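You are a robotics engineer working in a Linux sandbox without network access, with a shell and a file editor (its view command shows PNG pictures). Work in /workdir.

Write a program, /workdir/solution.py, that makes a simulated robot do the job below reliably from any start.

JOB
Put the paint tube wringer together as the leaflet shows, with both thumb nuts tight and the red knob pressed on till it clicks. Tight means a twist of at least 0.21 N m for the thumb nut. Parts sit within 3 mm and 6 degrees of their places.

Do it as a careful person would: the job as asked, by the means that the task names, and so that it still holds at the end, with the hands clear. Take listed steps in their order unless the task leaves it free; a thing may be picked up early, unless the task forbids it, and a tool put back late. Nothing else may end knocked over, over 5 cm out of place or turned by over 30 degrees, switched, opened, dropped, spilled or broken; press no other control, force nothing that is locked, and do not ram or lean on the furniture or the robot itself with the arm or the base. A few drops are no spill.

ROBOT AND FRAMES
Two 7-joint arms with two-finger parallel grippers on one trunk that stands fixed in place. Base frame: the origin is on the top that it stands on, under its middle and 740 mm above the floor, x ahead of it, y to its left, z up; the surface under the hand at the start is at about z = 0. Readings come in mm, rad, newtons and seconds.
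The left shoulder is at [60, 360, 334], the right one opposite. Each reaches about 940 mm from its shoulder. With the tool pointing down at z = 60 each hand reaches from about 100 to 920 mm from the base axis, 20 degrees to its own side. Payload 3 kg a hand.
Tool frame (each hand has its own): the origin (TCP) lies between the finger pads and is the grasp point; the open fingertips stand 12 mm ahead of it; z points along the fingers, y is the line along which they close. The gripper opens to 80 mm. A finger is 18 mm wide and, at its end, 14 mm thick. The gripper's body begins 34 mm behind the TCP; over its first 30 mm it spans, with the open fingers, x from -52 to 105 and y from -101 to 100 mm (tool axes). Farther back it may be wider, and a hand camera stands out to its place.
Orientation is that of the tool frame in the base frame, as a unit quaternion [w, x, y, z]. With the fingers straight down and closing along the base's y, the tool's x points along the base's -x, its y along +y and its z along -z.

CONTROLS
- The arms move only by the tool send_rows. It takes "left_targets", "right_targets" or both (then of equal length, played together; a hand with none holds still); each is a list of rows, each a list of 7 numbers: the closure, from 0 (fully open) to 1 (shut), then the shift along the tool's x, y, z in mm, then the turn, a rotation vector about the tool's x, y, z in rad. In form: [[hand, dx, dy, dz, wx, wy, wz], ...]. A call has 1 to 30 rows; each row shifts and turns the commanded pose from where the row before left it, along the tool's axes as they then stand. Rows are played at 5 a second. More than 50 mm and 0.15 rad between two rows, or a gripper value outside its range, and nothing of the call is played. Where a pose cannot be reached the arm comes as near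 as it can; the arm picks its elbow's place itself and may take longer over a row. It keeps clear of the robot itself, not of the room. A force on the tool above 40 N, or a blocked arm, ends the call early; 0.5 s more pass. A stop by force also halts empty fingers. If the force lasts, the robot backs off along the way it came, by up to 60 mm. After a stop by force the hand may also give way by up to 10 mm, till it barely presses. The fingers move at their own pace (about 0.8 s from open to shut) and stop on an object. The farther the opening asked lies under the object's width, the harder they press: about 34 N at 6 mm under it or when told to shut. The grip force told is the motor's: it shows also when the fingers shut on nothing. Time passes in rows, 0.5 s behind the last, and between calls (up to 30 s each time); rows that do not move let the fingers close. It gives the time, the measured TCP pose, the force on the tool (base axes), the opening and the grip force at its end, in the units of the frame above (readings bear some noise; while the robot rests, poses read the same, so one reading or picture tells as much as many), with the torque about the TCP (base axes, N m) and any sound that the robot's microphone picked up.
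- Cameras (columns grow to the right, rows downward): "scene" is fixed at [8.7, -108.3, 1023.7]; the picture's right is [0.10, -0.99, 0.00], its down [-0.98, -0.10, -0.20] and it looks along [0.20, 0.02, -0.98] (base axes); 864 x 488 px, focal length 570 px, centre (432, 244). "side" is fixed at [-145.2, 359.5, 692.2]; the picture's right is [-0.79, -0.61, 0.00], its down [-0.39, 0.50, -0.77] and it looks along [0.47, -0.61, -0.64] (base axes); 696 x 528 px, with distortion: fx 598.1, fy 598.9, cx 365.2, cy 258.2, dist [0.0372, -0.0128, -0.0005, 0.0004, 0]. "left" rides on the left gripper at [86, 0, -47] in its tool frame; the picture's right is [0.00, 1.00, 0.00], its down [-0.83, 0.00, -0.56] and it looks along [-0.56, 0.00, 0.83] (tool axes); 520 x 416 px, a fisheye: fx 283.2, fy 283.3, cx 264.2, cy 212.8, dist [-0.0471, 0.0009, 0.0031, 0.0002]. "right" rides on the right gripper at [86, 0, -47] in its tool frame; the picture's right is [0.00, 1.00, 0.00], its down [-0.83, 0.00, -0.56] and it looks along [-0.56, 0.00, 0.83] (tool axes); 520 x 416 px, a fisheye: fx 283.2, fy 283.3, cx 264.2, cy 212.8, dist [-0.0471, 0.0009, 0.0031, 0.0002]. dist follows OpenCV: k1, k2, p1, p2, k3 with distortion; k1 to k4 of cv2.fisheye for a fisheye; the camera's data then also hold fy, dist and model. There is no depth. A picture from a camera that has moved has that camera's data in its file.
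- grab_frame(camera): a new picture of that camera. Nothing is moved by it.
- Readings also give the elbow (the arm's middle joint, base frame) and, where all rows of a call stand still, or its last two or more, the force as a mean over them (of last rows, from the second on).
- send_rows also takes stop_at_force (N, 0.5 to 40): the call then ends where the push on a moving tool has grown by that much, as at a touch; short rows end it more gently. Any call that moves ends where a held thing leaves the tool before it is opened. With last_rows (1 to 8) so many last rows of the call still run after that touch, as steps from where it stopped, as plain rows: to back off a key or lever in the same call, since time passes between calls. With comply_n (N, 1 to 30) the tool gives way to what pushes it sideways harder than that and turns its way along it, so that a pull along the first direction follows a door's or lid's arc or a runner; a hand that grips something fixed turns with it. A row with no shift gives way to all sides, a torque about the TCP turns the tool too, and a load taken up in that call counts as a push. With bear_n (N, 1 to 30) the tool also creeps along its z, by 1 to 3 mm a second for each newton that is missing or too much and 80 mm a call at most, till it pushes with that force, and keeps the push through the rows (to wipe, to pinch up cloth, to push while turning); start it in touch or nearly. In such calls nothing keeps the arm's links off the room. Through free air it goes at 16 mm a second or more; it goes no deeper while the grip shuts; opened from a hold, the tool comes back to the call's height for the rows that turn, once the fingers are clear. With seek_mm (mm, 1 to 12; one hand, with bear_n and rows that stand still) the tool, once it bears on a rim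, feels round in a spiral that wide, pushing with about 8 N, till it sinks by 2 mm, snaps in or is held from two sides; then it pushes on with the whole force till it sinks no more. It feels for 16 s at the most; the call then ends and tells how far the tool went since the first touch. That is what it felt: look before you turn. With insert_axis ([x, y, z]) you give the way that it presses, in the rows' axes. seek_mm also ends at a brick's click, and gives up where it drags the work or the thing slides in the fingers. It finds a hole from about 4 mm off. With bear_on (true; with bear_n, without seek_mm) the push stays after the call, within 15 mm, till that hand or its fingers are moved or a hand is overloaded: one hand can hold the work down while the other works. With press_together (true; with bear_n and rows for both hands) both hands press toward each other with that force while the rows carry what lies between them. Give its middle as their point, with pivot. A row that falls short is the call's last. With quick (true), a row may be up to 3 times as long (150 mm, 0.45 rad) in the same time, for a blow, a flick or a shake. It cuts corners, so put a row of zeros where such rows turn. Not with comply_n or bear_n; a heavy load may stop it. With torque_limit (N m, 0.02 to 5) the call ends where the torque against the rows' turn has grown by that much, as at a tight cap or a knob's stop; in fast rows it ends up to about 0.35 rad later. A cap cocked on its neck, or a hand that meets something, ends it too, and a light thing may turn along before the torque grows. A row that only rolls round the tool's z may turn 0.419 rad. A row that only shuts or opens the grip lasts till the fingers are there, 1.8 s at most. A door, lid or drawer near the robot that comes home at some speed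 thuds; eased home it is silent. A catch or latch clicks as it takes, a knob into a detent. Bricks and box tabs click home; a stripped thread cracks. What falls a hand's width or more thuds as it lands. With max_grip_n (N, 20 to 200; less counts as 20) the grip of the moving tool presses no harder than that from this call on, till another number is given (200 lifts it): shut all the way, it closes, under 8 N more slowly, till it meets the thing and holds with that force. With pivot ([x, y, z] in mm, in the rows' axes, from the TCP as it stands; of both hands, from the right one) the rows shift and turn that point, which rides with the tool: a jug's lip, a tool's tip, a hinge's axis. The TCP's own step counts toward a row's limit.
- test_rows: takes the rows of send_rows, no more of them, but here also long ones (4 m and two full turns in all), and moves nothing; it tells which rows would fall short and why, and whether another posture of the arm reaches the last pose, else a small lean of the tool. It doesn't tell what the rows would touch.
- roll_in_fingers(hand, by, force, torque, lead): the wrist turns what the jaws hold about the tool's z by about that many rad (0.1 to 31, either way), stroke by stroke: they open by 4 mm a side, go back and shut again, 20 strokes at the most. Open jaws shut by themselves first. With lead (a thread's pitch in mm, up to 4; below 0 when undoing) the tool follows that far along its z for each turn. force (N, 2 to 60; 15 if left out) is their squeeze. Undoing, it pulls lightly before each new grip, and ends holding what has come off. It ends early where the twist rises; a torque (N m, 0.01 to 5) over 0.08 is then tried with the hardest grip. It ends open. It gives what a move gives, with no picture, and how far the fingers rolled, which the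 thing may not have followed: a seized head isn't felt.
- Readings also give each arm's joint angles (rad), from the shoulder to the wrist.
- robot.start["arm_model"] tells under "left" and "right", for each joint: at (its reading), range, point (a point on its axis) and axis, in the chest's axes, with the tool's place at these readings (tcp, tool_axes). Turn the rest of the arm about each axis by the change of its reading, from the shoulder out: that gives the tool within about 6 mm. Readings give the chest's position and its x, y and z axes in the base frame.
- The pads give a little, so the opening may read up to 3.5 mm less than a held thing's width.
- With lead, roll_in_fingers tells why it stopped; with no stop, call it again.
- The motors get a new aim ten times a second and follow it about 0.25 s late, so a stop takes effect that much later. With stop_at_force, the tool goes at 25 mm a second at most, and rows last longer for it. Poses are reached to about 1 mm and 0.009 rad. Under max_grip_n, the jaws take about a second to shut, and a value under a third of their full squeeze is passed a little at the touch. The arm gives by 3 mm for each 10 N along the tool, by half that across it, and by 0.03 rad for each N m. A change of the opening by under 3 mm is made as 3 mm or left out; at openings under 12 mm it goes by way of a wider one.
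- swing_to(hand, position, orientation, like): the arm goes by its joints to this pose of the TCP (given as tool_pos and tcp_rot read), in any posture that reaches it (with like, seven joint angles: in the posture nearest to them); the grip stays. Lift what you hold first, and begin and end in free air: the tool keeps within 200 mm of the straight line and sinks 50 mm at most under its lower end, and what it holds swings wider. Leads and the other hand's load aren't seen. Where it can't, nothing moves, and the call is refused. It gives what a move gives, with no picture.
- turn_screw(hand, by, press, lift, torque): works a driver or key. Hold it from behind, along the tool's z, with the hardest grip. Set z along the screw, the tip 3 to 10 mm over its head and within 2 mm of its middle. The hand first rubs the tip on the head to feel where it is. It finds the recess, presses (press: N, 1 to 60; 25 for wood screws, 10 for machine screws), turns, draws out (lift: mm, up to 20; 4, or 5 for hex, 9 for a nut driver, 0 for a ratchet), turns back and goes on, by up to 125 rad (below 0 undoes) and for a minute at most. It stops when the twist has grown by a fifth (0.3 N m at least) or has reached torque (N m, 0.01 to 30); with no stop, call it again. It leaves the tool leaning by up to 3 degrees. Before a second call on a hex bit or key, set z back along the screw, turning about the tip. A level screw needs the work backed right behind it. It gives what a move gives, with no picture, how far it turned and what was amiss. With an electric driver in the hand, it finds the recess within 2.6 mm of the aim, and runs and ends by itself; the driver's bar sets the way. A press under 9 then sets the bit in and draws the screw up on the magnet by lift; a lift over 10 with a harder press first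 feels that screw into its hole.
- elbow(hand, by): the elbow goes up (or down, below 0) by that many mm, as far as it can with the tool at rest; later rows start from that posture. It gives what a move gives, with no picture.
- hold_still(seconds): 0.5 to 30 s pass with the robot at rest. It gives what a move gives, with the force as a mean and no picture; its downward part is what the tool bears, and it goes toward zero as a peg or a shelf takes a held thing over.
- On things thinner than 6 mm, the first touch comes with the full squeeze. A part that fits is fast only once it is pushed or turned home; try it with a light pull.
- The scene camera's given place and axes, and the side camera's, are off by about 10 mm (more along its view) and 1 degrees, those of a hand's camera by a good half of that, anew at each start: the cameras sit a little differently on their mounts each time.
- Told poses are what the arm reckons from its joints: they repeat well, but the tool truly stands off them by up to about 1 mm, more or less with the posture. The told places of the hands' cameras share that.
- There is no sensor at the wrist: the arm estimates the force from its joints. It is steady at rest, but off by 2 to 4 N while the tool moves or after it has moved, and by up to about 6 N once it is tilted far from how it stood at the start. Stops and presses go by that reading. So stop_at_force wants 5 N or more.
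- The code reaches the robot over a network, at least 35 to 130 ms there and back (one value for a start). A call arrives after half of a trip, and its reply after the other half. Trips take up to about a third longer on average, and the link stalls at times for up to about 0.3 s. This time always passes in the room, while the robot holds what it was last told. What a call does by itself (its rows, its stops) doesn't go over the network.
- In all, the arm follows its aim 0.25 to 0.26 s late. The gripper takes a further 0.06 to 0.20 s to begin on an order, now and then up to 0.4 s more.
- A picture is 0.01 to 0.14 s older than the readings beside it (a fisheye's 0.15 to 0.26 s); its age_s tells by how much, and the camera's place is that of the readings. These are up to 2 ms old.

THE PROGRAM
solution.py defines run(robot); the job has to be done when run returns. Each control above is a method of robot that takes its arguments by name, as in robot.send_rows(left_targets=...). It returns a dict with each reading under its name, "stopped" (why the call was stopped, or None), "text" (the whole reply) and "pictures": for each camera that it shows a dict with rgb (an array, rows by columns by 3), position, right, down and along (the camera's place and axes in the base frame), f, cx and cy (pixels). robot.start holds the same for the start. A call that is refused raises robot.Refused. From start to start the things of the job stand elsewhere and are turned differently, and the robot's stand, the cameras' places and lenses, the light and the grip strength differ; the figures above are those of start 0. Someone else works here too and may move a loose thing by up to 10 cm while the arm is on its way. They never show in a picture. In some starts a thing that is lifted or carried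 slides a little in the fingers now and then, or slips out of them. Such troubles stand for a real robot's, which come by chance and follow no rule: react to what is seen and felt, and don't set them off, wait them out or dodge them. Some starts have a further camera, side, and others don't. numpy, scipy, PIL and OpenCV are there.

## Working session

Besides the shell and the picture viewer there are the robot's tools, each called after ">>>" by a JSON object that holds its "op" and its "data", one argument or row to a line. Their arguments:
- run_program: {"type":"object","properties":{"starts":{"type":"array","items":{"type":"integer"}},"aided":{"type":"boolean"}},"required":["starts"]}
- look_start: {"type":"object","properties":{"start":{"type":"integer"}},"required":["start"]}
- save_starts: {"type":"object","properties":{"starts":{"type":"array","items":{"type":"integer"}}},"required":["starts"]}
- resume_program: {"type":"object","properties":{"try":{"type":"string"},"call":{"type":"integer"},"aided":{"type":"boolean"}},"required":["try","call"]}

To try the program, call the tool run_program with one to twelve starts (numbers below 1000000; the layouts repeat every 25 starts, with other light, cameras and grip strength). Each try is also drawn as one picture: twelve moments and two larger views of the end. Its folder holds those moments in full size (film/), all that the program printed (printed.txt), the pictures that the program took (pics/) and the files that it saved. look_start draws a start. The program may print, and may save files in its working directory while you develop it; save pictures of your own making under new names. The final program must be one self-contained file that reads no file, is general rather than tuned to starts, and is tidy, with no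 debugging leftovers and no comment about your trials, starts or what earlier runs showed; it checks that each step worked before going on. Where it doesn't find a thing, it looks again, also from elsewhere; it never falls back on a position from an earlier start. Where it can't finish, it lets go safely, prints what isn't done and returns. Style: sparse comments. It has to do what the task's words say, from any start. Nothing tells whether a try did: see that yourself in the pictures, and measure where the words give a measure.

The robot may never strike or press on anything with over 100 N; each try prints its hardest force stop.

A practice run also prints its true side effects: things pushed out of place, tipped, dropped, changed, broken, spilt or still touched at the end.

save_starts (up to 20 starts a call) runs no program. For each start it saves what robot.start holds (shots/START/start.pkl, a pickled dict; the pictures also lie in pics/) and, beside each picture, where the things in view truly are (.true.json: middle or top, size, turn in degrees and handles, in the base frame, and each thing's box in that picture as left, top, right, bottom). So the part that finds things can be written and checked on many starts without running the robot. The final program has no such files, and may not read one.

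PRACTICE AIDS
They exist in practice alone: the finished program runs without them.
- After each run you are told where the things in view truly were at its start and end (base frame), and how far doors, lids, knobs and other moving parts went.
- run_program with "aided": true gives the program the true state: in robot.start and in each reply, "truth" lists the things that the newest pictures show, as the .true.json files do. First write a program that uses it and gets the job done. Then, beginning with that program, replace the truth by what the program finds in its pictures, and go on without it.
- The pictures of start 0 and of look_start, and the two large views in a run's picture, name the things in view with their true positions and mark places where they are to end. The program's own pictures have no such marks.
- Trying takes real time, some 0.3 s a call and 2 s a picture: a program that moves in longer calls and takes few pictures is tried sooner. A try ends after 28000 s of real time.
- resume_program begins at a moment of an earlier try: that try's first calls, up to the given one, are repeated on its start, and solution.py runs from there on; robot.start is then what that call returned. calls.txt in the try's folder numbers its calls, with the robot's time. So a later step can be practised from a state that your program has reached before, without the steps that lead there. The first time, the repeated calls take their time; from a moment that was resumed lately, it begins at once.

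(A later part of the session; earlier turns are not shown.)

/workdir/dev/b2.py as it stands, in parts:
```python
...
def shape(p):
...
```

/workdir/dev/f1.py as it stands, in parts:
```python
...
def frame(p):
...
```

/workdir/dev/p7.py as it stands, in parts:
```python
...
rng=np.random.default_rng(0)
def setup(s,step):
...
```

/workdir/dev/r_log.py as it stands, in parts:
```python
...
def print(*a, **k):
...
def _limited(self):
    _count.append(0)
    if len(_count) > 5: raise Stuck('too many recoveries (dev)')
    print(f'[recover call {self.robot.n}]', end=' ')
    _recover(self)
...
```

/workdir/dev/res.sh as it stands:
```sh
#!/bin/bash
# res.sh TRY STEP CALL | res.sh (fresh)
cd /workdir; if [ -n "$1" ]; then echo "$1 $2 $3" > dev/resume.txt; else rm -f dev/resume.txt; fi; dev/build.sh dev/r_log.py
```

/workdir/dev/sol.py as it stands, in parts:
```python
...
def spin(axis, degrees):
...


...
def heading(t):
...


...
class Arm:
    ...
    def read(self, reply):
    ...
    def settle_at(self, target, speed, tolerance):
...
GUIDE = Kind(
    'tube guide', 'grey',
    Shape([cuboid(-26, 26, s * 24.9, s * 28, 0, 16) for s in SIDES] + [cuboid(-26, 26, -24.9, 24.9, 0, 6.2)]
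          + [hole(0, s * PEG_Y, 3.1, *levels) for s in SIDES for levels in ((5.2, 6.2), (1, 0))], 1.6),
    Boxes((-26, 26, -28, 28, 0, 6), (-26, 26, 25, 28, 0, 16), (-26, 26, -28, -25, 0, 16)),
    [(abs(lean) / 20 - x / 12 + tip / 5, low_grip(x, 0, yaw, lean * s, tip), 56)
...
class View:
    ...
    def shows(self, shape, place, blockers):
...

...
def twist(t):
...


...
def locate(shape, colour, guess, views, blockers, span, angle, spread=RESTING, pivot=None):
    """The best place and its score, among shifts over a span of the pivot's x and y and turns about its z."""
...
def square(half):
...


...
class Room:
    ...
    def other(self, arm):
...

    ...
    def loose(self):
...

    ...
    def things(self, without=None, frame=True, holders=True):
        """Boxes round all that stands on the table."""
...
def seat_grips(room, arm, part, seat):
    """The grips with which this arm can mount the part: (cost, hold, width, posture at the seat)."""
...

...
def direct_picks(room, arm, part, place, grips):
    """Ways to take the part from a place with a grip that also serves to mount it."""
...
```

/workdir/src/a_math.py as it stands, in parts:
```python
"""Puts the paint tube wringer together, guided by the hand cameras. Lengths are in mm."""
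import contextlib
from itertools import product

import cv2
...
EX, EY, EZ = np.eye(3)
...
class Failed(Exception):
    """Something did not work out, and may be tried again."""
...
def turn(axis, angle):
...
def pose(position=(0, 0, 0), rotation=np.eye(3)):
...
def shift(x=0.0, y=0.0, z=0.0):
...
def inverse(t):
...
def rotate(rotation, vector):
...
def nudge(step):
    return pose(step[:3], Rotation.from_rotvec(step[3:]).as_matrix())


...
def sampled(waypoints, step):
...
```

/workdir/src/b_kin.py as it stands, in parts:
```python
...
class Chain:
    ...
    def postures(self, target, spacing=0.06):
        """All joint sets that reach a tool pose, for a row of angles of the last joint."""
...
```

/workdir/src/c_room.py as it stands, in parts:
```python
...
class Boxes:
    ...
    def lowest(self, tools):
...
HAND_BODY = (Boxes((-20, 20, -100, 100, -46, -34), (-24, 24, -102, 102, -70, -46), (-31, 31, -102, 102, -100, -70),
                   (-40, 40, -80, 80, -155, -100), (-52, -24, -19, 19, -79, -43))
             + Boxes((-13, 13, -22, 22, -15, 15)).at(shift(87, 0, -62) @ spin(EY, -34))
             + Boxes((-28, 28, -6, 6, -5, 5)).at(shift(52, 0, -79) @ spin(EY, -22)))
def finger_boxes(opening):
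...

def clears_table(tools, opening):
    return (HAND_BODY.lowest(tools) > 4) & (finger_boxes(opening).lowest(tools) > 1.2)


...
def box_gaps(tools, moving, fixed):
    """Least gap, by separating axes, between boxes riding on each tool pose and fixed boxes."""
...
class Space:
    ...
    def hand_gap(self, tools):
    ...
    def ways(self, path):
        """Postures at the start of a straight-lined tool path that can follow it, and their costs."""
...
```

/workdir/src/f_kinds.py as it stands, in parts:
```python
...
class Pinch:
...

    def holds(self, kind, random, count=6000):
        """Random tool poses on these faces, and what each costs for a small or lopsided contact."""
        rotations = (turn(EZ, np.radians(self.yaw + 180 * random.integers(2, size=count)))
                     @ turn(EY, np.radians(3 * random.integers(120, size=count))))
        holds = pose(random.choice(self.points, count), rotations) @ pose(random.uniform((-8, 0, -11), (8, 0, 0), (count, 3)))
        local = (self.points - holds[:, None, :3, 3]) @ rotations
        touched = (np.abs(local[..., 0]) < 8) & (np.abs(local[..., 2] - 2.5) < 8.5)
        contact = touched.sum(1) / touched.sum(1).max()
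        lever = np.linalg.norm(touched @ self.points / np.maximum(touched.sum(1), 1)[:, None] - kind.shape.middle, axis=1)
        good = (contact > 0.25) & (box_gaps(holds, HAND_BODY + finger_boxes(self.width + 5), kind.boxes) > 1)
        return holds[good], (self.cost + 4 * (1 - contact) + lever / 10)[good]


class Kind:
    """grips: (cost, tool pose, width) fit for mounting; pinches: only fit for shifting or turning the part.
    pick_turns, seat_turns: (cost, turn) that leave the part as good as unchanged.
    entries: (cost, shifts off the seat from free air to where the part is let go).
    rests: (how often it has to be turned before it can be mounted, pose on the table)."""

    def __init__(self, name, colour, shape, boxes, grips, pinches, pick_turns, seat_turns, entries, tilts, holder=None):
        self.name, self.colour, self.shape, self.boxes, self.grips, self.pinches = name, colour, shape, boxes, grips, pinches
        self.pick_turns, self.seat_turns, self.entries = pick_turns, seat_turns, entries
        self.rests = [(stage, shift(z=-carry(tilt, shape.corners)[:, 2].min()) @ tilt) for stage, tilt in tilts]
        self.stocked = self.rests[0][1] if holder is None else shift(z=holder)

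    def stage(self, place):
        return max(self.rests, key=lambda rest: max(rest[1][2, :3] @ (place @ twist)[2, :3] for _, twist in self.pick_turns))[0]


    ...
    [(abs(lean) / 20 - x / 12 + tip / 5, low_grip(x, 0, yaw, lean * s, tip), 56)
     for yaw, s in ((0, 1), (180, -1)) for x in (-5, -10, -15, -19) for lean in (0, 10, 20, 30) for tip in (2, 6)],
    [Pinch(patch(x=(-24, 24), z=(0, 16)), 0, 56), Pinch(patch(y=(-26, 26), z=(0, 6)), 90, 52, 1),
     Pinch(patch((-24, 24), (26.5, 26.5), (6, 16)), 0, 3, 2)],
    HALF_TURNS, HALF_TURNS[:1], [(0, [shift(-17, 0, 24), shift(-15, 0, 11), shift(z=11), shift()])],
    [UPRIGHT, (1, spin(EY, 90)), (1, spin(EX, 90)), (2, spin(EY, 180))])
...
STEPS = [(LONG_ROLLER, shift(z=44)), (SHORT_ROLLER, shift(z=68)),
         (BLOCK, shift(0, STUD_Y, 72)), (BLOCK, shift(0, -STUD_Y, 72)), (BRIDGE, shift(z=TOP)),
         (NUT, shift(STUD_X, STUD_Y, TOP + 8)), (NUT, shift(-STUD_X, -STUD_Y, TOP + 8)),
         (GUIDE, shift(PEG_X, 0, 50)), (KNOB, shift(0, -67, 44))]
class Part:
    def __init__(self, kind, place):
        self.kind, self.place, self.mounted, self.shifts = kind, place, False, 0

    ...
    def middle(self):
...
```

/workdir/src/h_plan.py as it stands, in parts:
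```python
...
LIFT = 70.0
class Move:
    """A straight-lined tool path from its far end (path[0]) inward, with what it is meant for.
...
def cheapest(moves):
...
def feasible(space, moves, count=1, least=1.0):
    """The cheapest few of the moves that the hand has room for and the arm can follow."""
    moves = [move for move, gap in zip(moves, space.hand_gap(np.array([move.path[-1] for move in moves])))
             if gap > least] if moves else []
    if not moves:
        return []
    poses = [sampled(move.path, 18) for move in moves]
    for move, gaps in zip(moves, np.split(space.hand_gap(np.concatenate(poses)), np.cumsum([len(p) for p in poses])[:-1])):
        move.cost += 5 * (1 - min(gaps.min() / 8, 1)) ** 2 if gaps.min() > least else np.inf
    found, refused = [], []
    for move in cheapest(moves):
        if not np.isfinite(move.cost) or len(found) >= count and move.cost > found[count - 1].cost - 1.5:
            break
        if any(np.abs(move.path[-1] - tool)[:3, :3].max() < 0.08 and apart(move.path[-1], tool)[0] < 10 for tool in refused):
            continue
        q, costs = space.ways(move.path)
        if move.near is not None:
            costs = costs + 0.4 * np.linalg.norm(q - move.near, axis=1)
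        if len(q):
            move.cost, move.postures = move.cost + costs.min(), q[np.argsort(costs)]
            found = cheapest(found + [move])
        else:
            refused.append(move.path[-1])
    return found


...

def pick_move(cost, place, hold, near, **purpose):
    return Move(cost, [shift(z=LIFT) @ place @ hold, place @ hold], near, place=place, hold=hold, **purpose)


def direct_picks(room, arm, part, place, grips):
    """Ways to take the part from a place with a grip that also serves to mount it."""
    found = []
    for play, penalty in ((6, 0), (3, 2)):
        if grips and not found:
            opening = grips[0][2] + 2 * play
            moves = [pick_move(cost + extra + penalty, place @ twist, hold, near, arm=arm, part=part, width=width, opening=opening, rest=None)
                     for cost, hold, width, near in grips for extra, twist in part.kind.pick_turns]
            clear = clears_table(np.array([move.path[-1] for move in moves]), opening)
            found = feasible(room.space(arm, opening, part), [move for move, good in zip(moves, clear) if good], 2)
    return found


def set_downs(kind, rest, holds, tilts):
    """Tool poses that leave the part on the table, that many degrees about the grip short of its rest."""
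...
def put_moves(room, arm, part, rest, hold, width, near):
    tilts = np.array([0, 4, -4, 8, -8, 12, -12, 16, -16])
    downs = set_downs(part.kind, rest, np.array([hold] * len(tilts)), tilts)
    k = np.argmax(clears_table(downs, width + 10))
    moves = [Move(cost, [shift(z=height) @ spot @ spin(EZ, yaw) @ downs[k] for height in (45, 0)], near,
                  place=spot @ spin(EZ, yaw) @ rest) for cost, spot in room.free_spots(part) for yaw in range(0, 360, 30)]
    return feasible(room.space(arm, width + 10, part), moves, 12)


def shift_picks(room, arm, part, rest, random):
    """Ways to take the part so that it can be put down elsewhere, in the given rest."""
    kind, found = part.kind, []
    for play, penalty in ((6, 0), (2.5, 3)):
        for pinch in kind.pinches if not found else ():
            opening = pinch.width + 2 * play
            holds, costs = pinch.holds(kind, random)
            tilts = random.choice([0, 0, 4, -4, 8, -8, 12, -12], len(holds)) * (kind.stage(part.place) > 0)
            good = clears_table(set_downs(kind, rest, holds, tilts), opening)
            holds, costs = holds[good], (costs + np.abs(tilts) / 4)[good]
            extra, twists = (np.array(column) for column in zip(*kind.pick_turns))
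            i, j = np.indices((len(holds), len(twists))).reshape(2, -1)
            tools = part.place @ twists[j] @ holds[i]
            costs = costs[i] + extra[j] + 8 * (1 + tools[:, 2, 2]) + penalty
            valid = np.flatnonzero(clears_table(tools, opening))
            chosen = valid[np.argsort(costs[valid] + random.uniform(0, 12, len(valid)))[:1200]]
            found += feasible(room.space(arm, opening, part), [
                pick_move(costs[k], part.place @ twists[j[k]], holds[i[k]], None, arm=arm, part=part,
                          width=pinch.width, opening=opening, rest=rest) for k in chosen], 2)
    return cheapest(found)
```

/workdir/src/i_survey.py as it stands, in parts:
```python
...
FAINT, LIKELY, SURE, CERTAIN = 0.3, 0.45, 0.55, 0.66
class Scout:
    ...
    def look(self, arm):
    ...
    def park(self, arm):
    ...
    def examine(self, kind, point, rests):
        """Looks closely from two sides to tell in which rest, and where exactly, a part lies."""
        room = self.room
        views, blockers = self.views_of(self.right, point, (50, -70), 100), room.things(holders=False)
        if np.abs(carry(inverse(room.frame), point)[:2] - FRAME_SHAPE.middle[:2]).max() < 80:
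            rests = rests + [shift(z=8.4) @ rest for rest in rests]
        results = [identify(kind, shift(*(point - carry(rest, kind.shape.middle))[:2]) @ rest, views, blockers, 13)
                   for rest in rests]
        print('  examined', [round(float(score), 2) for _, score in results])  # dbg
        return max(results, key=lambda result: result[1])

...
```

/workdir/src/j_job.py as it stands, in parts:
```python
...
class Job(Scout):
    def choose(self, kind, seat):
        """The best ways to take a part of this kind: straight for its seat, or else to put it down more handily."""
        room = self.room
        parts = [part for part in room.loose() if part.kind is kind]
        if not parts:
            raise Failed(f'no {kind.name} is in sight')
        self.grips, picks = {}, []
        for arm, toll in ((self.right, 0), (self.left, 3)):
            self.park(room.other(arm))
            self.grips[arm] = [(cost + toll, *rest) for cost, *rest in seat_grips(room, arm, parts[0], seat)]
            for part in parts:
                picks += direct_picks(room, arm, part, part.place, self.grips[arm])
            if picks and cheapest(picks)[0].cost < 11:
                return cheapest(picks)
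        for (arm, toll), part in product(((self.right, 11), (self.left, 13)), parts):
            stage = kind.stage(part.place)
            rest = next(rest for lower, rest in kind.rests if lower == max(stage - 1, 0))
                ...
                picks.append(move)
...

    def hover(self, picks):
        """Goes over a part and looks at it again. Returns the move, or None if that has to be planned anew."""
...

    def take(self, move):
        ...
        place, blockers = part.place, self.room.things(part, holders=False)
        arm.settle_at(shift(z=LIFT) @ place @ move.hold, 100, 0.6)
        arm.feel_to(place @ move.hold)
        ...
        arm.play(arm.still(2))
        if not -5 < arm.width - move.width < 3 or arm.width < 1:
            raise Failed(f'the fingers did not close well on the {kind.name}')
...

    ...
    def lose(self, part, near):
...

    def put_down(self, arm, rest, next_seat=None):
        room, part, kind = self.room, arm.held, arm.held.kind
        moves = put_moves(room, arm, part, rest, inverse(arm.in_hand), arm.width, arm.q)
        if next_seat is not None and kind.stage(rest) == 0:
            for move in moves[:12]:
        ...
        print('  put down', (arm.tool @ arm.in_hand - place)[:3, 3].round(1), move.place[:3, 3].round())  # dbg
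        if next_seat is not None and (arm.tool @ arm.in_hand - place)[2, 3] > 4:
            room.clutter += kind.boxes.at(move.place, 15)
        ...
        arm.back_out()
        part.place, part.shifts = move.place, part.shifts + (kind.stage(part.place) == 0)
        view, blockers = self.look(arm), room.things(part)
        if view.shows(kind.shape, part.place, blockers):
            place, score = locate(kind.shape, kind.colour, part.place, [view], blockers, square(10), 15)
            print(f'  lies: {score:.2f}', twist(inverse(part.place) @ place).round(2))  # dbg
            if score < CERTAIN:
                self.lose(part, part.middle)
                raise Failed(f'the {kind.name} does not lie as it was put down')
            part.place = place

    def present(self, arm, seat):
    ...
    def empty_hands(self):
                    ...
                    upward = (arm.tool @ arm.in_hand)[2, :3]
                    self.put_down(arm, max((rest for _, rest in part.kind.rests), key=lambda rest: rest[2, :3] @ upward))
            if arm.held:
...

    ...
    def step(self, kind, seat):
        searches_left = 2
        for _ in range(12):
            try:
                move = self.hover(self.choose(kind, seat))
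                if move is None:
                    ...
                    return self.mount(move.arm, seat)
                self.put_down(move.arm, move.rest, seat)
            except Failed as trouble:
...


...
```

```bash
cd /workdir; python3 - <<'E'
p='src/f_kinds.py'; s=open(p).read()
a=s.index('    def holds(self, kind, random'); b=s.index('class Kind:')
s=s[:a]+'''    def holds(self, random, count):
        rotations = (turn(EZ, np.radians(self.yaw + 180 * random.integers(2, size=count)))
                     @ turn(EY, random.uniform(-np.pi, np.pi, count)))
        return pose(random.choice(self.points, count), rotations) @ pose(random.uniform((-8, 0, -11), (8, 0, 0), (count, 3)))

    def rate(self, holds, middle):
        """Centres tool poses on the faces. Tells what each costs for a small or lopsided contact, and its skew."""
        local = (self.points - holds[:, None, :3, 3]) @ holds[:, :3, :3]
        touched = (np.abs(local[..., 0]) < 8) & (np.abs(local[..., 2] - 2.5) < 8.5)
        shares = touched / np.maximum(touched.sum(1, keepdims=True), 1)
        contact = np.minimum(touched.sum(1) / (np.abs(self.points - self.points.mean(0)) < 8.3).all(1).sum(), 1)
        costs = self.cost + 4 * (1 - contact) + 50 * (contact < 0.25) + np.linalg.norm(shares @ self.points - middle, axis=1) / 10
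        skews = np.cross(holds[:, :3, 1], turn(EZ, np.radians(self.yaw)) @ EY)
        return holds @ pose(np.outer((shares * local[..., 1]).sum(1), EY)), costs, skews


'''+s[b:]
s=s.replace("""for x in (-5, -10, -15, -19) for lean in (0, 10, 20, 30) for tip in (2, 6)],""","""for x in (-5, -10, -15, -19) for lean in (0, 4, 8, 14, 22) for tip in (2, 6)],""")
s=s.replace("""HALF_TURNS[:1], [(0, [shift(-17, 0, 24), shift(-15, 0, 11), shift(z=11), shift()])],""","""HALF_TURNS[:1], [(cost, [shift(x, 0, z), shift(x + 1, 0, 11), shift(z=11), shift()])
                                 for cost, x, z in ((0, -16, 24), (2, -13, 24), (4, -12, 14))],""")
open(p,'w').write(s)

p='src/c_room.py'; s=open(p).read()
s=s.replace('''def clears_table(tools, opening):
    return (HAND_BODY.lowest(tools) > 4) & (finger_boxes(opening).lowest(tools) > 1.2)
''','''def table_gap(tools, opening):
    """Room to spare over the table; the fingers, whose height is well known, need less than the body."""
    return np.minimum(HAND_BODY.lowest(tools) - 3, 5 * finger_boxes(opening).lowest(tools) - 5)


def squeeze(gap):
    return 5 * (1 - np.minimum(gap / 8, 1)) ** 2
''')
open(p,'w').write(s)

p='src/h_plan.py'; s=open(p).read()
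s=s.replace("5 * (1 - min(gaps.min() / 8, 1)) ** 2 if","squeeze(gaps.min()) if")
s=s.replace('''def pick_move(cost, place, hold, near, **purpose):
    return Move(cost, [shift(z=LIFT) @ place @ hold, place @ hold], near, place=place, hold=hold, **purpose)
''','''def pick_move(cost, place, hold, near, lift=LIFT * EZ, **purpose):
    return Move(cost, [pose(lift) @ place @ hold, place @ hold], near, place=place, hold=hold, lift=lift, **purpose)
''')
s=s.replace("clear = clears_table(np.array([move.path[-1] for move in moves]), opening)","clear = table_gap(np.array([move.path[-1] for move in moves]), opening) > 1")
s=s.replace("np.argmax(clears_table(downs, width + 10))","np.argmax(table_gap(downs, width + 10) > 1)")
a=s.index('def shift_picks')
s=s[:a]+'''def pinch_picks(room, arm, part, rest, pinch, opening, random, count=5000):
    """Draws random holds on a pair of faces, and betters the most promising ones step by step."""
    kind, space, turning = part.kind, room.space(arm, opening, part), part.kind.stage(part.place) > 0
    drawn = random.integers(len(kind.pick_turns), size=count)
    extras, twists = (np.array(column)[drawn] for column in zip(*kind.pick_turns))
    tilts = random.choice([0, 0, 4, -4, 8, -8, 12, -12], count) * turning
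    slants = random.choice([0, 0, 0.5, 1], count) * (part.middle[2] < 20)
    places, extras = part.place @ twists, extras + np.abs(tilts) / 4 + 2 * slants

    def rate(holds, k):
        holds, costs, skews = pinch.rate(holds, kind.shape.middle)
        tools, skews = places[k] @ holds, np.degrees(rotate(places[k, :3, :3], skews))
        lifts = LIFT * (EZ - slants[k, None] * (EZ + tools[:, :3, 2]))
        costs += (extras[k] + 8 * (1 + tools[:, 2, 2])
                  + (1 + 2 * turning) * (np.abs(skews[:, 2]) / 8 + (skews[:, :2] ** 2).sum(1) / 30))
        gaps = np.minimum(table_gap(tools, opening), table_gap(set_downs(kind, rest, holds, tilts[k]), opening))
        hopeful = (gaps > -8) & (costs < 45)
        gaps[hopeful] = np.min([gaps[hopeful], 4 * box_gaps(holds[hopeful], space.hand, kind.boxes) - 3] + [
            space.hand_gap(pose(part_way * lifts[hopeful]) @ tools[hopeful]) for part_way in (0, 0.3, 0.8)], 0)
        return holds, lifts, np.where(gaps > 1, costs, np.inf), costs + squeeze(gaps) + 5 * (gaps < 1.5) + 100 * ~hopeful

    holds, _, _, marks = rate(pinch.holds(random, count), np.arange(count))
    k = np.argsort(marks + random.uniform(0, 30, count))[:120]
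    holds = holds[k]
    for size in 0.8 ** np.arange(10):
        steps = random.normal(size=(4, len(k), 6)) * size * [3, 0, 3, 0.06, 0.15, 0.2] * (random.random((4, len(k), 6)) < 0.6)
        steps[0] = 0
        tried = rate(np.concatenate([holds @ nudge(step) for step in steps]), np.tile(k, 4))
        best = tried[3].reshape(4, -1).argmin(0) * len(k) + np.arange(len(k))
        holds, lifts, costs, _ = (column[best] for column in tried)
    return feasible(space, [pick_move(cost, place, hold, None, lift, arm=arm, part=part, width=pinch.width, opening=opening, rest=rest)
                            for cost, place, hold, lift in zip(costs, places[k], holds, lifts) if cost < 45], 2)


def shift_picks(room, arm, part, rest, random):
    """Ways to take the part so that it can be put down elsewhere, in the given rest."""
    found = []
    for (play, penalty), pinch in product(((6, 0), (2.5, 3), (10, 3)), part.kind.pinches):
        if all(move.cost > 7 + penalty + pinch.cost for move in found):
            for move in pinch_picks(room, arm, part, rest, pinch, pinch.width + 2 * play, random):
                move.cost += penalty
                found.append(move)
    return cheapest(found)


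'''
open(p,'w').write(s)

p='src/a_math.py'; s=open(p).read()
s=s.replace("return pose(step[:3], Rotation.from_rotvec(step[3:]).as_matrix())","return pose(step[..., :3], Rotation.from_rotvec(step[..., 3:]).as_matrix())")
open(p,'w').write(s)
p='src/j_job.py'; s=open(p).read()
s=s.replace("arm.settle_at(shift(z=LIFT) @ place @ move.hold, 100, 0.6)","arm.settle_at(pose(move.lift) @ place @ move.hold, 100, 0.6)")
open(p,'w').write(s)
E
dev/build.sh; cd dev; cat > p11.py <<'E'
from p7 import *
import time
for a in sys.argv[1:]:
    s,step=map(int,a.split(':')[:2]); room,parts=setup(s,step); part=min(parts,key=lambda p:np.linalg.norm(p.middle-room.arms[0].chain.foot))
    if a.count(':')>1:
        r0,_=setup(s,int(a.split(':')[2])); part=min(r0.parts,key=lambda p:np.linalg.norm(p.middle-part.middle)); room=r0
    for arm in room.arms:
        t=time.time(); f=shift_picks(room,arm,part,part.kind.rests[0][1],rng); t=time.time()-t
        if f:
            m=f[0]; g=room.space(arm,m.opening,part).hand_gap(sampled(m.path,5)).min(); pu=put_moves(room,arm,part,m.rest,m.hold,m.width,m.postures[0])
            print(a,arm.side,f'{t:.1f}s cost {m.cost:.1f} gap {g:.1f} open {m.opening}',m.lift.round(),'y',m.hold[:3,1],'z',m.path[-1][:3,2],m.hold[:3,3],pu and round(pu[0].cost))
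        else: print(a,arm.side,f'{t:.1f}s none')
E
python3 p11.py 1:3 7:6 9:6 10:5 11:7 11:7:4 12:3 13:3 18:3 0:1 0:8
```

```text
1:3 right 7.4s cost 10.8 gap 3.7 open 23.0 [ 0.  0. 70.] y [-0.99  0.03 -0.16] z [-0.03  0.2  -0.98] [-0.88  0.48 18.63] 3
1:3 left 9.7s none
7:6 right 2.8s none
7:6 left 3.0s cost 11.6 gap 1.4 open 40 [ 0.  0. 70.] y [ 0.07 -1.    0.02] z [ 0.18 -0.5  -0.85] [ 6.17  0.53 16.79] 5
9:6 right 5.6s cost 12.5 gap 2.0 open 48 [ 0.  0. 70.] y [-0.11  0.99 -0.12] z [-0.06  0.15 -0.99] [ 1.42  1.04 18.45] 2
9:6 left 5.9s none
10:5 right 1.4s cost 2.9 gap 6.1 open 40 [ 0.  0. 70.] y [-0.  1. -0.] z [-0.23  0.08 -0.97] [-4.74  0.01 16.56] 2
10:5 left 1.4s cost 9.5 gap 5.1 open 40 [ 0.  0. 70.] y [0.01 1.   0.09] z [-0.57 -0.2  -0.79] [ 4.61 -0.77 20.23] 4
11:7 right 12.5s none
11:7 left 12.1s none
11:7:4 right 11.6s none
11:7:4 left 11.8s none
12:3 right 3.4s cost 9.3 gap 1.6 open 29 [ 0.  0. 70.] y [ 0.14 -0.99 -0.03] z [-0.11 -0.23 -0.97] [12.48  0.75 16.95] 3
12:3 left 1.6s cost 6.4 gap 2.6 open 29 [ 0.  0. 70.] y [ 0.04 -1.    0.02] z [-0.18 -0.41 -0.89] [ 4.32  0.19 21.71] 2
13:3 right 1.8s cost 6.2 gap 5.5 open 29 [ 0.  0. 70.] y [0.02 0.99 0.1 ] z [ 0.01 -0.2  -0.98] [-0.51 -0.79 23.78] 2
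13:3 left 1.7s cost 6.1 gap 5.2 open 29 [ 0.  0. 70.] y [0.22 0.97 0.11] z [ 0.03 -0.13 -0.99] [-2.04 -0.54 18.43] 2
18:3 right 4.7s cost 15.7 gap 1.6 open 22.0 [ 1. 28. 57.] y [ 0.09 -0.99  0.05] z [-0.02 -0.79 -0.62] [-12.05  -0.26  19.94] 3
18:3 left 1.7s cost 8.4 gap 2.6 open 29 [ 0.  0. 70.] y [ 0.11 -0.99 -0.02] z [ 0.01 -0.56 -0.83] [10.91  0.5  21.41] 4
0:1 right 1.4s cost 3.1 gap 7.3 open 36 [ 0.  0. 70.] y [ 0.99  0.12 -0.  ] z [-0.13  0.34 -0.93] [  0.33 -19.85   6.35] 2
0:1 left 1.3s cost 3.9 gap 6.5 open 36 [ 0.  0. 70.] y [1.   0.02 0.  ] z [-0.1   0.37 -0.92] [  0.03 -22.99   5.92] 2
0:8 right 3.4s cost 4.3 gap 14.7 open 24 [ 0.  0. 70.] y [-0.01 -1.    0.03] z [-0.12 -0.1  -0.99] [-1.44 -5.83 24.18] 2
0:8 left 3.5s cost 3.9 gap 8.8 open 24 [ 0.  0. 70.] y [ 0.02 -1.    0.01] z [-0.06 -0.04 -1.  ] [ 1.3  -5.96 24.11] 1
```

```bash
cd /workdir/dev; cat > p12.py <<'E'
from p7 import *
room,parts=setup(11,int(sys.argv[1])); part=[p for p in room.parts if p.kind is GUIDE][0]; kind=GUIDE; arm=room.arms[0]
print(part.middle,heading(part.place))
for pinch,op in ((kind.pinches[0],62),(kind.pinches[0],70),(kind.pinches[0],78),(kind.pinches[2],9),(kind.pinches[2],15),(kind.pinches[2],23)):
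    sp=room.space(arm,op,part)
    for tw in (0,180):
        place=part.place@spin(EZ,tw)
        def rate(h):
            h,c,sk=pinch.rate(h,kind.shape.middle); T=place@h
            g=np.min([table_gap(T,op),4*box_gaps(h,sp.hand,kind.boxes)-3,sp.hand_gap(T)],0)
            return h,c,np.degrees(sk),g,np.minimum(g,3)-c/10
        h=pinch.holds(rng,20000); h=h[table_gap(place@h,op)>0]
        for it in range(12):
            h,c,sk,g,m=rate(h); o=np.argsort(-m)[:40]; b=o[0]
            if it<11: h=np.r_[h[o],h[rng.choice(o,400)]@nudge(rng.normal(size=(400,6))*[4,0,3,.06,.15,.15]*.8**it)]
        T=place@h[b]; w,_=sp.ways([shift(z=70)@T,T])
        print(op,tw,'gap',g[b].round(1),'cost',c[b].round(1),sk[b].round(),h[b][:3,3],h[b][:3,2],T[:3,0],len(w),sp.hand_gap(sampled([T,shift(z=70)@T],10)).round())
E
python3 p12.py 4; python3 p12.py 7
```

```text
[ 183. -394.    8.] 9.0
62 0 gap -3.4 cost 4.9 [  6.   0. -13.] [23.68 -1.59 18.85] [ 0.08  0.09 -0.99] [ 1.   -0.08  0.05] 0 [-3. -3. -3. -3. -3. -2. -2. -1.]
62 180 gap -4.0 cost 2.6 [-0.  0.  9.] [-0.09  0.33 18.88] [ 0.55 -0.09 -0.83] [ 0.83 -0.   -0.55] 0 [ -4.  -8. -11. -11. -10. -11.  -8.   2.]
70 0 gap -3.1 cost 4.9 [  5.   0. -20.] [20.23 -1.31 21.68] [ 0.05  0.07 -1.  ] [ 0.98 -0.21  0.02] 0 [-3. -3. -3. -3. -3. -3. -2. -1.]
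70 180 gap -2.7 cost 4.9 [ 9. -0. 14.] [-21.83   1.89  20.59] [-0.07 -0.14 -0.99] [ 0.99 -0.1   0.03] 0 [-3. -3. -3. -3. -3. -2. -2. -1.]
78 0 gap -2.7 cost 5.0 [  8.   0. -18.] [21.93 -2.04 20.7 ] [ 0.08  0.12 -0.99] [ 0.98 -0.17  0.03] 0 [-3. -2. -3. -2. -2. -2. -2. -0.]
78 180 gap -4.1 cost 1.6 [-1.  0.  9.] [-0.55  0.2  15.7 ] [ 0.52 -0.08 -0.85] [ 0.85 -0.01 -0.53] 0 [ -4.  -8. -11. -11. -11. -11.  -8.   2.]
9 0 gap -0.1 cost 7.7 [ 3. -0. 13.] [ 3.82 26.33 23.67] [-0.53 -0.08 -0.84] [ 0.77  0.35 -0.53] 0 [-0. -0. -0. -0. -0. -0.  0.  1.]
9 180 gap 0.5 cost 8.3 [-3.  0.  9.] [-21.65  26.43  23.28] [-0.09  0.06 -0.99] [1.  0.  0.1] 0 [0. 1. 1. 1. 2. 3. 4. 5.]
15 0 gap 3.0 cost 7.3 [-7.  0. 14.] [19.91 27.98 21.6 ] [-0.38 -0.21 -0.9 ] [ 0.85  0.32 -0.41] 4 [3. 2. 2. 2. 3. 4. 4. 6.]
15 180 gap 0.5 cost 8.3 [-2.  0.  9.] [-21.46  26.44  23.21] [-0.09  0.05 -0.99] [1.   0.01 0.09] 1 [0. 1. 1. 1. 2. 3. 4. 5.]
23 0 gap 0.4 cost 7.6 [ 0. -0. 14.] [ 5.88 26.82 23.4 ] [-0.52 -0.13 -0.84] [ 0.78  0.33 -0.53] 0 [0. 0. 1. 0. 1. 1. 1. 1.]
23 180 gap 0.6 cost 8.2 [-2.  0.  8.] [-17.87  26.24  24.56] [-0.05  0.04 -1.  ] [1.   0.02 0.05] 0 [1. 1. 1. 1. 2. 2. 3. 4.]
[ 183. -394.    8.] 9.0
62 0 gap -5.1 cost 2.0 [-1.  0. -9.] [-0.12 -0.15 16.73] [-0.5   0.06 -0.87] [ 0.87 -0.01 -0.5 ] 0 [ -5.  -9. -10.  -9. -10. -10. -15. -18.]
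62 180 gap -5.1 cost 1.6 [-0.  0.  9.] [-0.05  0.18 15.71] [ 0.48 -0.07 -0.87] [ 0.87 -0.01 -0.49] 0 [ -5. -10. -11.  -8. -11. -11. -15. -17.]
70 0 gap -5.1 cost 1.8 [-2.  0. -9.] [-0.07 -0.09 16.53] [-0.5   0.05 -0.87] [ 0.87 -0.02 -0.5 ] 0 [ -5.  -9. -11.  -9. -11. -11. -15. -18.]
70 180 gap -5.1 cost 2.0 [-1.  0.  9.] [ 0.24  0.22 17.11] [ 0.5  -0.07 -0.87] [ 0.87 -0.01 -0.5 ] 0 [ -5.  -9. -10.  -8. -10. -10. -15. -17.]
78 0 gap -5.1 cost 2.0 [-1.  0. -9.] [-0.02 -0.21 16.72] [-0.5   0.07 -0.87] [ 0.87 -0.01 -0.5 ] 0 [ -5.  -9. -11.  -9. -11. -11. -14. -18.]
78 180 gap -5.0 cost 2.0 [-1.  0.  9.] [ 0.23  0.12 16.72] [ 0.5  -0.06 -0.87] [ 0.87 -0.01 -0.5 ] 0 [ -5.  -9. -10.  -9. -10. -10. -15. -18.]
9 0 gap 1.1 cost 8.4 [-10.   0.  11.] [27.8  28.87 18.57] [-0.22 -0.22 -0.95] [ 0.92  0.3  -0.25] 37 [ 1.  1.  1. -2. -3. -1.  1.  4.]
9 180 gap -1.8 cost 6.8 [ 4. -0.  5.] [ 5.29 27.12 22.02] [ 0.17 -0.08 -0.98] [ 0.98  0.08 -0.18] 11 [ -2.  -2.  -9. -12.  -9.  -9.  -5.   2.]
15 0 gap 0.9 cost 8.4 [-10.   0.  12.] [27.34 28.87 19.07] [-0.22 -0.22 -0.95] [ 0.92  0.3  -0.25] 40 [ 1.  1.  1. -2. -2. -1.  2.  3.]
15 180 gap -1.8 cost 6.9 [ 4. -0.  5.] [ 5.06 27.12 22.12] [ 0.17 -0.08 -0.98] [ 0.98  0.07 -0.18] 12 [ -2.  -2.  -9. -13. -10. -10.  -6.   2.]
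23 0 gap 1.0 cost 8.2 [-12.   0.  11.] [25.55 29.04 20.73] [-0.25 -0.25 -0.93] [ 0.91  0.28 -0.29] 29 [ 1.  1.  1. -1. -2. -1. -0.  3.]
23 180 gap -1.7 cost 6.9 [ 5. -0.  5.] [ 5.56 27.27 22.29] [ 0.17 -0.1  -0.98] [ 0.98  0.09 -0.18] 16 [ -2.  -2.  -9. -12. -10.  -9.  -5.   2.]
```

```bash
cd /workdir/dev; python3 p12.py 0 | cut -c1-170; python3 p11.py 11:7:0 11:7:1 11:7:2
```

```text
[ 183. -394.    8.] 9.0
62 0 gap 3.3 cost 2.6 [-0.  0. -6.] [12.68 -0.15 16.54] [-0.41  0.04 -0.91] [ 0.91  0.04 -0.41] 0 [4. 4. 4. 4. 4. 4. 4. 5.]
62 180 gap 3.4 cost 2.9 [ 0. -0.  6.] [-14.12   0.14  16.6 ] [ 0.33 -0.04 -0.94] [ 0.94  0.05 -0.34] 26 [4. 4. 4. 4. 4. 4. 5. 5.]
70 0 gap 3.1 cost 2.4 [ 0.  0. -9.] [10.75 -0.21 16.32] [-0.38  0.06 -0.92] [ 0.92  0.   -0.39] 10 [ 3.  4.  6.  7.  6.  7.  8. 10.]
70 180 gap 3.2 cost 2.3 [ 0. -0. 12.] [-10.31   0.32  16.46] [ 0.46 -0.1  -0.88] [ 0.88 -0.05 -0.47] 0 [ 3.  3.  5. 10. 12. 13. 14. 16.]
78 0 gap 3.4 cost 2.4 [ 0.  0. -9.] [10.09 -0.18 16.4 ] [-0.42  0.07 -0.91] [ 0.91  0.   -0.42] 0 [ 3.  4.  8.  9.  8.  9. 10. 11.]
78 180 gap 3.1 cost 2.4 [ 0. -0. 11.] [-10.12   0.31  16.76] [ 0.43 -0.08 -0.9 ] [ 0.9  -0.03 -0.43] 0 [ 3.  3.  7. 10.  9. 10. 11. 14.]
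9 0 gap 0.3 cost 7.6 [ 1. -0. 13.] [ 3.88 26.75 23.6 ] [-0.54 -0.12 -0.83] [ 0.77  0.32 -0.56] 0 [0. 0. 0. 0. 0. 0. 0. 0.]
9 180 gap 3.6 cost 6.2 [ 9.  0. -2.] [-11.54  27.63  19.78] [ 0.13 -0.16 -0.98] [ 0.97  0.21 -0.12] 22 [ 4.  3.  4.  6.  8.  9. 11. 12.]
15 0 gap 3.0 cost 7.3 [-7.  0. 14.] [19.91 27.98 21.6 ] [-0.38 -0.21 -0.9 ] [ 0.85  0.32 -0.41] 4 [3. 2. 2. 2. 3. 4. 5. 7.]
15 180 gap 3.3 cost 5.9 [12.  0. -2.] [-10.12  27.84  19.08] [ 0.17 -0.19 -0.97] [ 0.96  0.23 -0.16] 30 [ 5.  5.  5.  5.  7.  9. 11. 13.]
23 0 gap 0.4 cost 7.6 [ 0. -0. 14.] [ 5.88 26.82 23.4 ] [-0.52 -0.13 -0.84] [ 0.78  0.33 -0.53] 0 [0. 0. 1. 0. 1. 1. 1. 1.]
23 180 gap 3.5 cost 5.8 [ 9.  0. -2.] [-9.28 27.57 18.92] [ 0.16 -0.16 -0.97] [ 0.97  0.21 -0.15] 25 [ 4.  4.  4.  6.  7.  8. 10. 12.]
11:7:0 right 1.6s cost 6.8 gap 4.4 open 68 [ 0.  0. 70.] y [-0.12 -0.99  0.02] z [-0.25 -0.03 -0.97] [18.42 -0.04 16.82] 3
11:7:0 left 10.4s none
11:7:1 right 10.5s cost 15.7 gap 2.3 open 15 [12. -1. 69.] y [ 0.07  1.   -0.03] z [-0.17  0.01 -0.99] [-2.96 26.78 21.65] 3
11:7:1 left 10.6s none
11:7:2 right 10.9s none
11:7:2 left 11.1s none
```

```bash
cd /workdir; python3 - <<'E'
p='src/j_job.py'; s=open(p).read()
a=s.index('    def choose(self'); b=s.index('    def hover(self')
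s=s[:a]+'''    def shifts_of(self, parts, room):
        """Ways to take any of the parts, to put it down more handily and nearer to the right way up."""
        picks = []
        for (arm, toll), part in product(((self.right, 11), (self.left, 13)), parts):
            stage = part.kind.stage(part.place)
            toll += 10 * (stage + part.shifts)
            if all(move.cost > toll + 4 for move in picks):
                self.park(room.other(arm))
                rest = next(rest for lower, rest in part.kind.rests if lower == max(stage - 1, 0))
                for move in shift_picks(room, arm, part, rest, self.random):
                    move.cost += toll
                    picks.append(move)
        return cheapest(picks)

    def hemmed_in(self):
        """Ways to take a part from beside the frame that would be hard to get at once the wringer has grown."""
        room, kinds = self.room, [kind for kind, _ in STEPS]
        for part in room.loose():
            turn_at = kinds.index(part.kind)
            if turn_at and not part.cleared and np.linalg.norm((part.place - room.frame)[:2, 3]) < 170:
                later = copy.copy(room)
                later.parts = ([Part(kind, room.frame @ seat) for kind, seat in STEPS[:turn_at + (kinds.count(part.kind) > 1)]]
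                               + [other for other in room.parts if kinds.index(other.kind) >= turn_at])
                cost = min((move.cost for move in self.shifts_of([part], later)), default=np.inf)
                picks = self.shifts_of([part], room) if cost > 19 else []
                print('hemmed', part.kind.name, round(cost, 1), picks and round(picks[0].cost, 1))  # dbg
                if picks and picks[0].cost < cost - 2:
                    return picks
                part.cleared = True
        return []

    def choose(self, kind, seat):
        """The best ways to take a part of this kind straight to its seat, or else to shift it or another."""
        room = self.room
        parts = [part for part in room.loose() if part.kind is kind]
        if not parts:
            raise Failed(f'no {kind.name} is in sight')
        self.grips, picks = {}, self.hemmed_in() if room.parts == room.loose() else []
        if picks:
            return picks
        for arm, toll in ((self.right, 0), (self.left, 3)):
            self.park(room.other(arm))
            self.grips[arm] = [(cost + toll, *rest) for cost, *rest in seat_grips(room, arm, parts[0], seat)]
            for part in parts:
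                picks += direct_picks(room, arm, part, part.place, self.grips[arm])
            if picks and cheapest(picks)[0].cost < 11 + 10 * min(part.shifts for part in parts):
                return cheapest(picks)
        if any(self.grips.values()):
            picks += self.shifts_of(parts, room)
        if not picks:
            self.grips = {}
            points = [part.middle for part in parts] + [room.frame[:3, 3]]
            picks = self.shifts_of([other for other in room.loose() if other not in parts and not other.shifts
                                    and np.linalg.norm(other.middle - points, axis=1).min() < 130], room)
        if not picks:
            raise Failed(f'no hand can get at the {kind.name}')
        return cheapest(picks)

'''+s[b:]
s=s.replace("if not -5 < arm.width - move.width < 3 or arm.width < 1:","if not max(move.width - 5, 1) < arm.width < (move.width + 3 if move.rest is None else move.opening - 1):")
s=s.replace("def put_down(self, arm, rest, next_seat=None):","def put_down(self, arm, rest, choosy):")
s=s.replace("if next_seat is not None and kind.stage(rest) == 0:","if choosy and kind.stage(rest) == 0:")
s=s.replace("if next_seat is not None and (arm.tool","if choosy and (arm.tool")
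s=s.replace("key=lambda rest: rest[2, :3] @ upward))","key=lambda rest: rest[2, :3] @ upward), False)")
s=s.replace('''        part.place, part.shifts = move.place, part.shifts + (kind.stage(part.place) == 0)
        view, blockers = self.look(arm), room.things(part)
        if view.shows(kind.shape, part.place, blockers):
            place, score = locate(kind.shape, kind.colour, part.place, [view], blockers, square(10), 15)
            print(f'  lies: {score:.2f}', twist(inverse(part.place) @ place).round(2))  # dbg
            if score < CERTAIN:
                self.lose(part, part.middle)
                raise Failed(f'the {kind.name} does not lie as it was put down')
            part.place = place
''','''        turned = kind.stage(part.place) > 0
        part.place, part.shifts, part.cleared = move.place, part.shifts + 1, True
        view, blockers, score = self.look(arm), room.things(part), 1
        if view.shows(kind.shape, part.place, blockers):
            part.place, score = locate(kind.shape, kind.colour, move.place, [view], blockers, square(10), 45)
            print(f'  lies: {score:.2f}', twist(inverse(move.place) @ part.place).round(2))  # dbg
        if turned or score < CERTAIN:
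            self.lose(part, move.place[:3, 3])
            raise Failed(f'the {kind.name} may not lie as it was put down')
''')
s=s.replace("self.put_down(move.arm, move.rest, seat)","self.put_down(move.arm, move.rest, True)")
s=s.replace("for _ in range(12):\n            try:\n                move = self.hover","for _ in range(16):\n            try:\n                move = self.hover")
open(p,'w').write(s)
p='src/f_kinds.py'; s=open(p).read()
s=s.replace("self.kind, self.place, self.mounted, self.shifts = kind, place, False, 0","self.kind, self.place = kind, place\n        self.mounted, self.cleared, self.shifts = False, False, 0")
open(p,'w').write(s)
p='src/a_math.py'; s=open(p).read()
s=s.replace("import contextlib\n","import contextlib\nimport copy\n")
open(p,'w').write(s)
p='src/i_survey.py'; s=open(p).read()
s=s.replace('Looks closely from two sides','Looks closely from three sides').replace("(50, -70), 100)","(50, -70, 170), 85)")
open(p,'w').write(s)
p='dev/r_log.py'; s=open(p).read()
s=s.replace("len(_count) > 5","len(_count) > 9")
open(p,'w').write(s)
E
dev/res.sh
```

```text
(no output)
```

>>> {"op": "run_program", "data": {
  "starts": [11,12,1],
  "aided": true
}}

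```text
start 11: the program ran to its end; ended at 847 s after 430 calls; force stops 0; side effects: none; picture: runs/029_start11/film.png
truly, at the start (base frame, mm): long axle roller middle [223.0, -188.0, 24.0], turned 10.0 degrees; short axle roller middle [166.0, -188.0, 24.0], turned 10.0 degrees; brass pressure block middle [378.0, -438.0, 9.0], turned -65.0 degrees; brass pressure block middle [211.0, -495.0, 9.0], turned -59.0 degrees; bridge plate middle [305.0, -631.0, 4.0], turned -116.0 degrees; tube guide middle [183.0, -394.0, 8.0], turned 99.0 degrees; thumb nut middle [147.0, -616.0, 8.0], turned -133.0 degrees; thumb nut middle [147.0, -779.0, 8.0], turned 88.0 degrees; red hand knob middle [382.0, -251.0, 29.0], turned 75.0 degrees; wringer leaflet middle [577.0, -311.0, 133.0], turned -77.0 degrees; wheel chock middle [385.0, -239.0, 12.0], turned -105.0 degrees
truly, at the end (base frame, mm): long axle roller middle [303.0, -409.0, 92.0], turned 15.0 degrees; short axle roller middle [166.0, -188.0, 24.0], turned 10.0 degrees; brass pressure block middle [378.0, -438.0, 9.0], turned -65.0 degrees; brass pressure block middle [211.0, -495.0, 9.0], turned -59.0 degrees; bridge plate middle [305.0, -631.0, 4.0], turned -116.0 degrees; tube guide middle [322.0, -116.0, 8.0], turned 50.0 degrees; thumb nut middle [147.0, -616.0, 8.0], turned -133.0 degrees; thumb nut middle [147.0, -779.0, 8.0], turned 88.0 degrees; red hand knob middle [382.0, -251.0, 29.0], turned 75.0 degrees
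something lies under the tube guide; looking again
the long roller does not sit in its place; looking again
no long roller is in sight; looking again
no long roller is in sight; looking again
Stopped, since the long roller was not found. Not done: long roller, short roller, brass block, brass block, bridge plate, thumb nut, thumb nut, tube guide, red knob

start 12: the program ran to its end; ended at 1518 s after 646 calls; force stops 0; side effects: none; picture: runs/029_start12/film.png
truly, at the start (base frame, mm): long axle roller middle [271.0, -219.0, 24.0], turned -3.0 degrees; short axle roller middle [215.0, -207.0, 24.0], turned -3.0 degrees; brass pressure block middle [157.0, -613.0, 9.0], turned -60.0 degrees; brass pressure block middle [173.0, -290.0, 9.0], turned 152.0 degrees; bridge plate middle [333.0, -563.0, 4.0], turned -87.0 degrees; tube guide middle [405.0, -408.0, 8.0], turned -131.0 degrees; thumb nut middle [215.0, -648.0, 8.0], turned -25.0 degrees; thumb nut middle [252.0, -806.0, 8.0], turned 164.0 degrees; red hand knob middle [263.0, -111.0, 29.0], turned 82.0 degrees; wringer leaflet middle [577.0, -292.0, 133.0], turned -90.0 degrees
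truly, at the end (base frame, mm): long axle roller middle [310.0, -359.0, 44.0], turned 1.0 degrees; short axle roller middle [310.0, -350.0, 68.0], turned 180.0 degrees; brass pressure block middle [310.0, -395.0, 81.0], turned 90.0 degrees; bridge plate middle [310.0, -350.0, 95.0], turned 90.0 degrees; tube guide middle [267.0, -350.0, 58.0], turned -89.0 degrees; thumb nut middle [293.0, -395.0, 106.0], turned -2.0 degrees; thumb nut middle [327.0, -305.0, 106.0], turned -83.0 degrees; red hand knob middle [311.0, -416.0, 44.0], turned -180.0 degrees; mold board middle [310.0, 580.0, 45.0], turned -90.0 degrees; green funnel middle [390.0, 767.0, 27.0], turned -90.0 degrees; long mold wall middle [236.0, 767.0, 24.0], turned -90.0 degrees
the brass block slipped out of the fingers; looking again
the right arm found no way; looking again
The wringer is put together.

start 1: the program ran to its end; ended at 1227 s after 483 calls; force stops 0; side effects: none; picture: runs/029_start1/film.png
truly, at the start (base frame, mm): long axle roller middle [238.0, -165.0, 24.0], turned -22.0 degrees; short axle roller middle [189.0, -136.0, 24.0], turned -22.0 degrees; brass pressure block middle [93.0, -689.0, 9.0], turned -177.0 degrees; brass pressure block middle [215.0, -384.0, 9.0], turned -29.0 degrees; bridge plate middle [329.0, -513.0, 4.0], turned -106.0 degrees; tube guide middle [496.0, -603.0, 8.0], turned 21.0 degrees; thumb nut middle [94.0, -582.0, 8.0], turned 6.0 degrees; thumb nut middle [368.0, -733.0, 8.0], turned -132.0 degrees; red hand knob middle [375.0, -161.0, 29.0], turned 127.0 degrees; wringer leaflet middle [584.0, -271.0, 133.0], turned -91.0 degrees; wheel chock middle [367.0, -151.0, 12.0], turned -53.0 degrees
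truly, at the end (base frame, mm): long axle roller middle [310.0, -359.0, 44.0], turned 0.0 degrees; short axle roller middle [310.0, -350.0, 67.0], turned 0.0 degrees; brass pressure block middle [310.0, -305.0, 81.0], turned 90.0 degrees; brass pressure block middle [310.0, -395.0, 81.0], turned -90.0 degrees; bridge plate middle [310.0, -349.0, 95.0], turned -90.0 degrees; tube guide middle [267.0, -350.0, 58.0], turned 90.0 degrees; thumb nut middle [293.0, -395.0, 106.0], turned 89.0 degrees; thumb nut middle [327.0, -305.0, 106.0], turned 120.0 degrees; red hand knob middle [310.0, -416.0, 44.0], turned 178.0 degrees; mold board middle [310.0, 580.0, 45.0], turned -90.0 degrees; green funnel middle [390.0, 767.0, 27.0], turned -90.0 degrees; pink mold half middle [306.0, 408.0, 13.0], turned -87.0 degrees
the thumb nut is not where it was; looking again
The wringer is put together.
```

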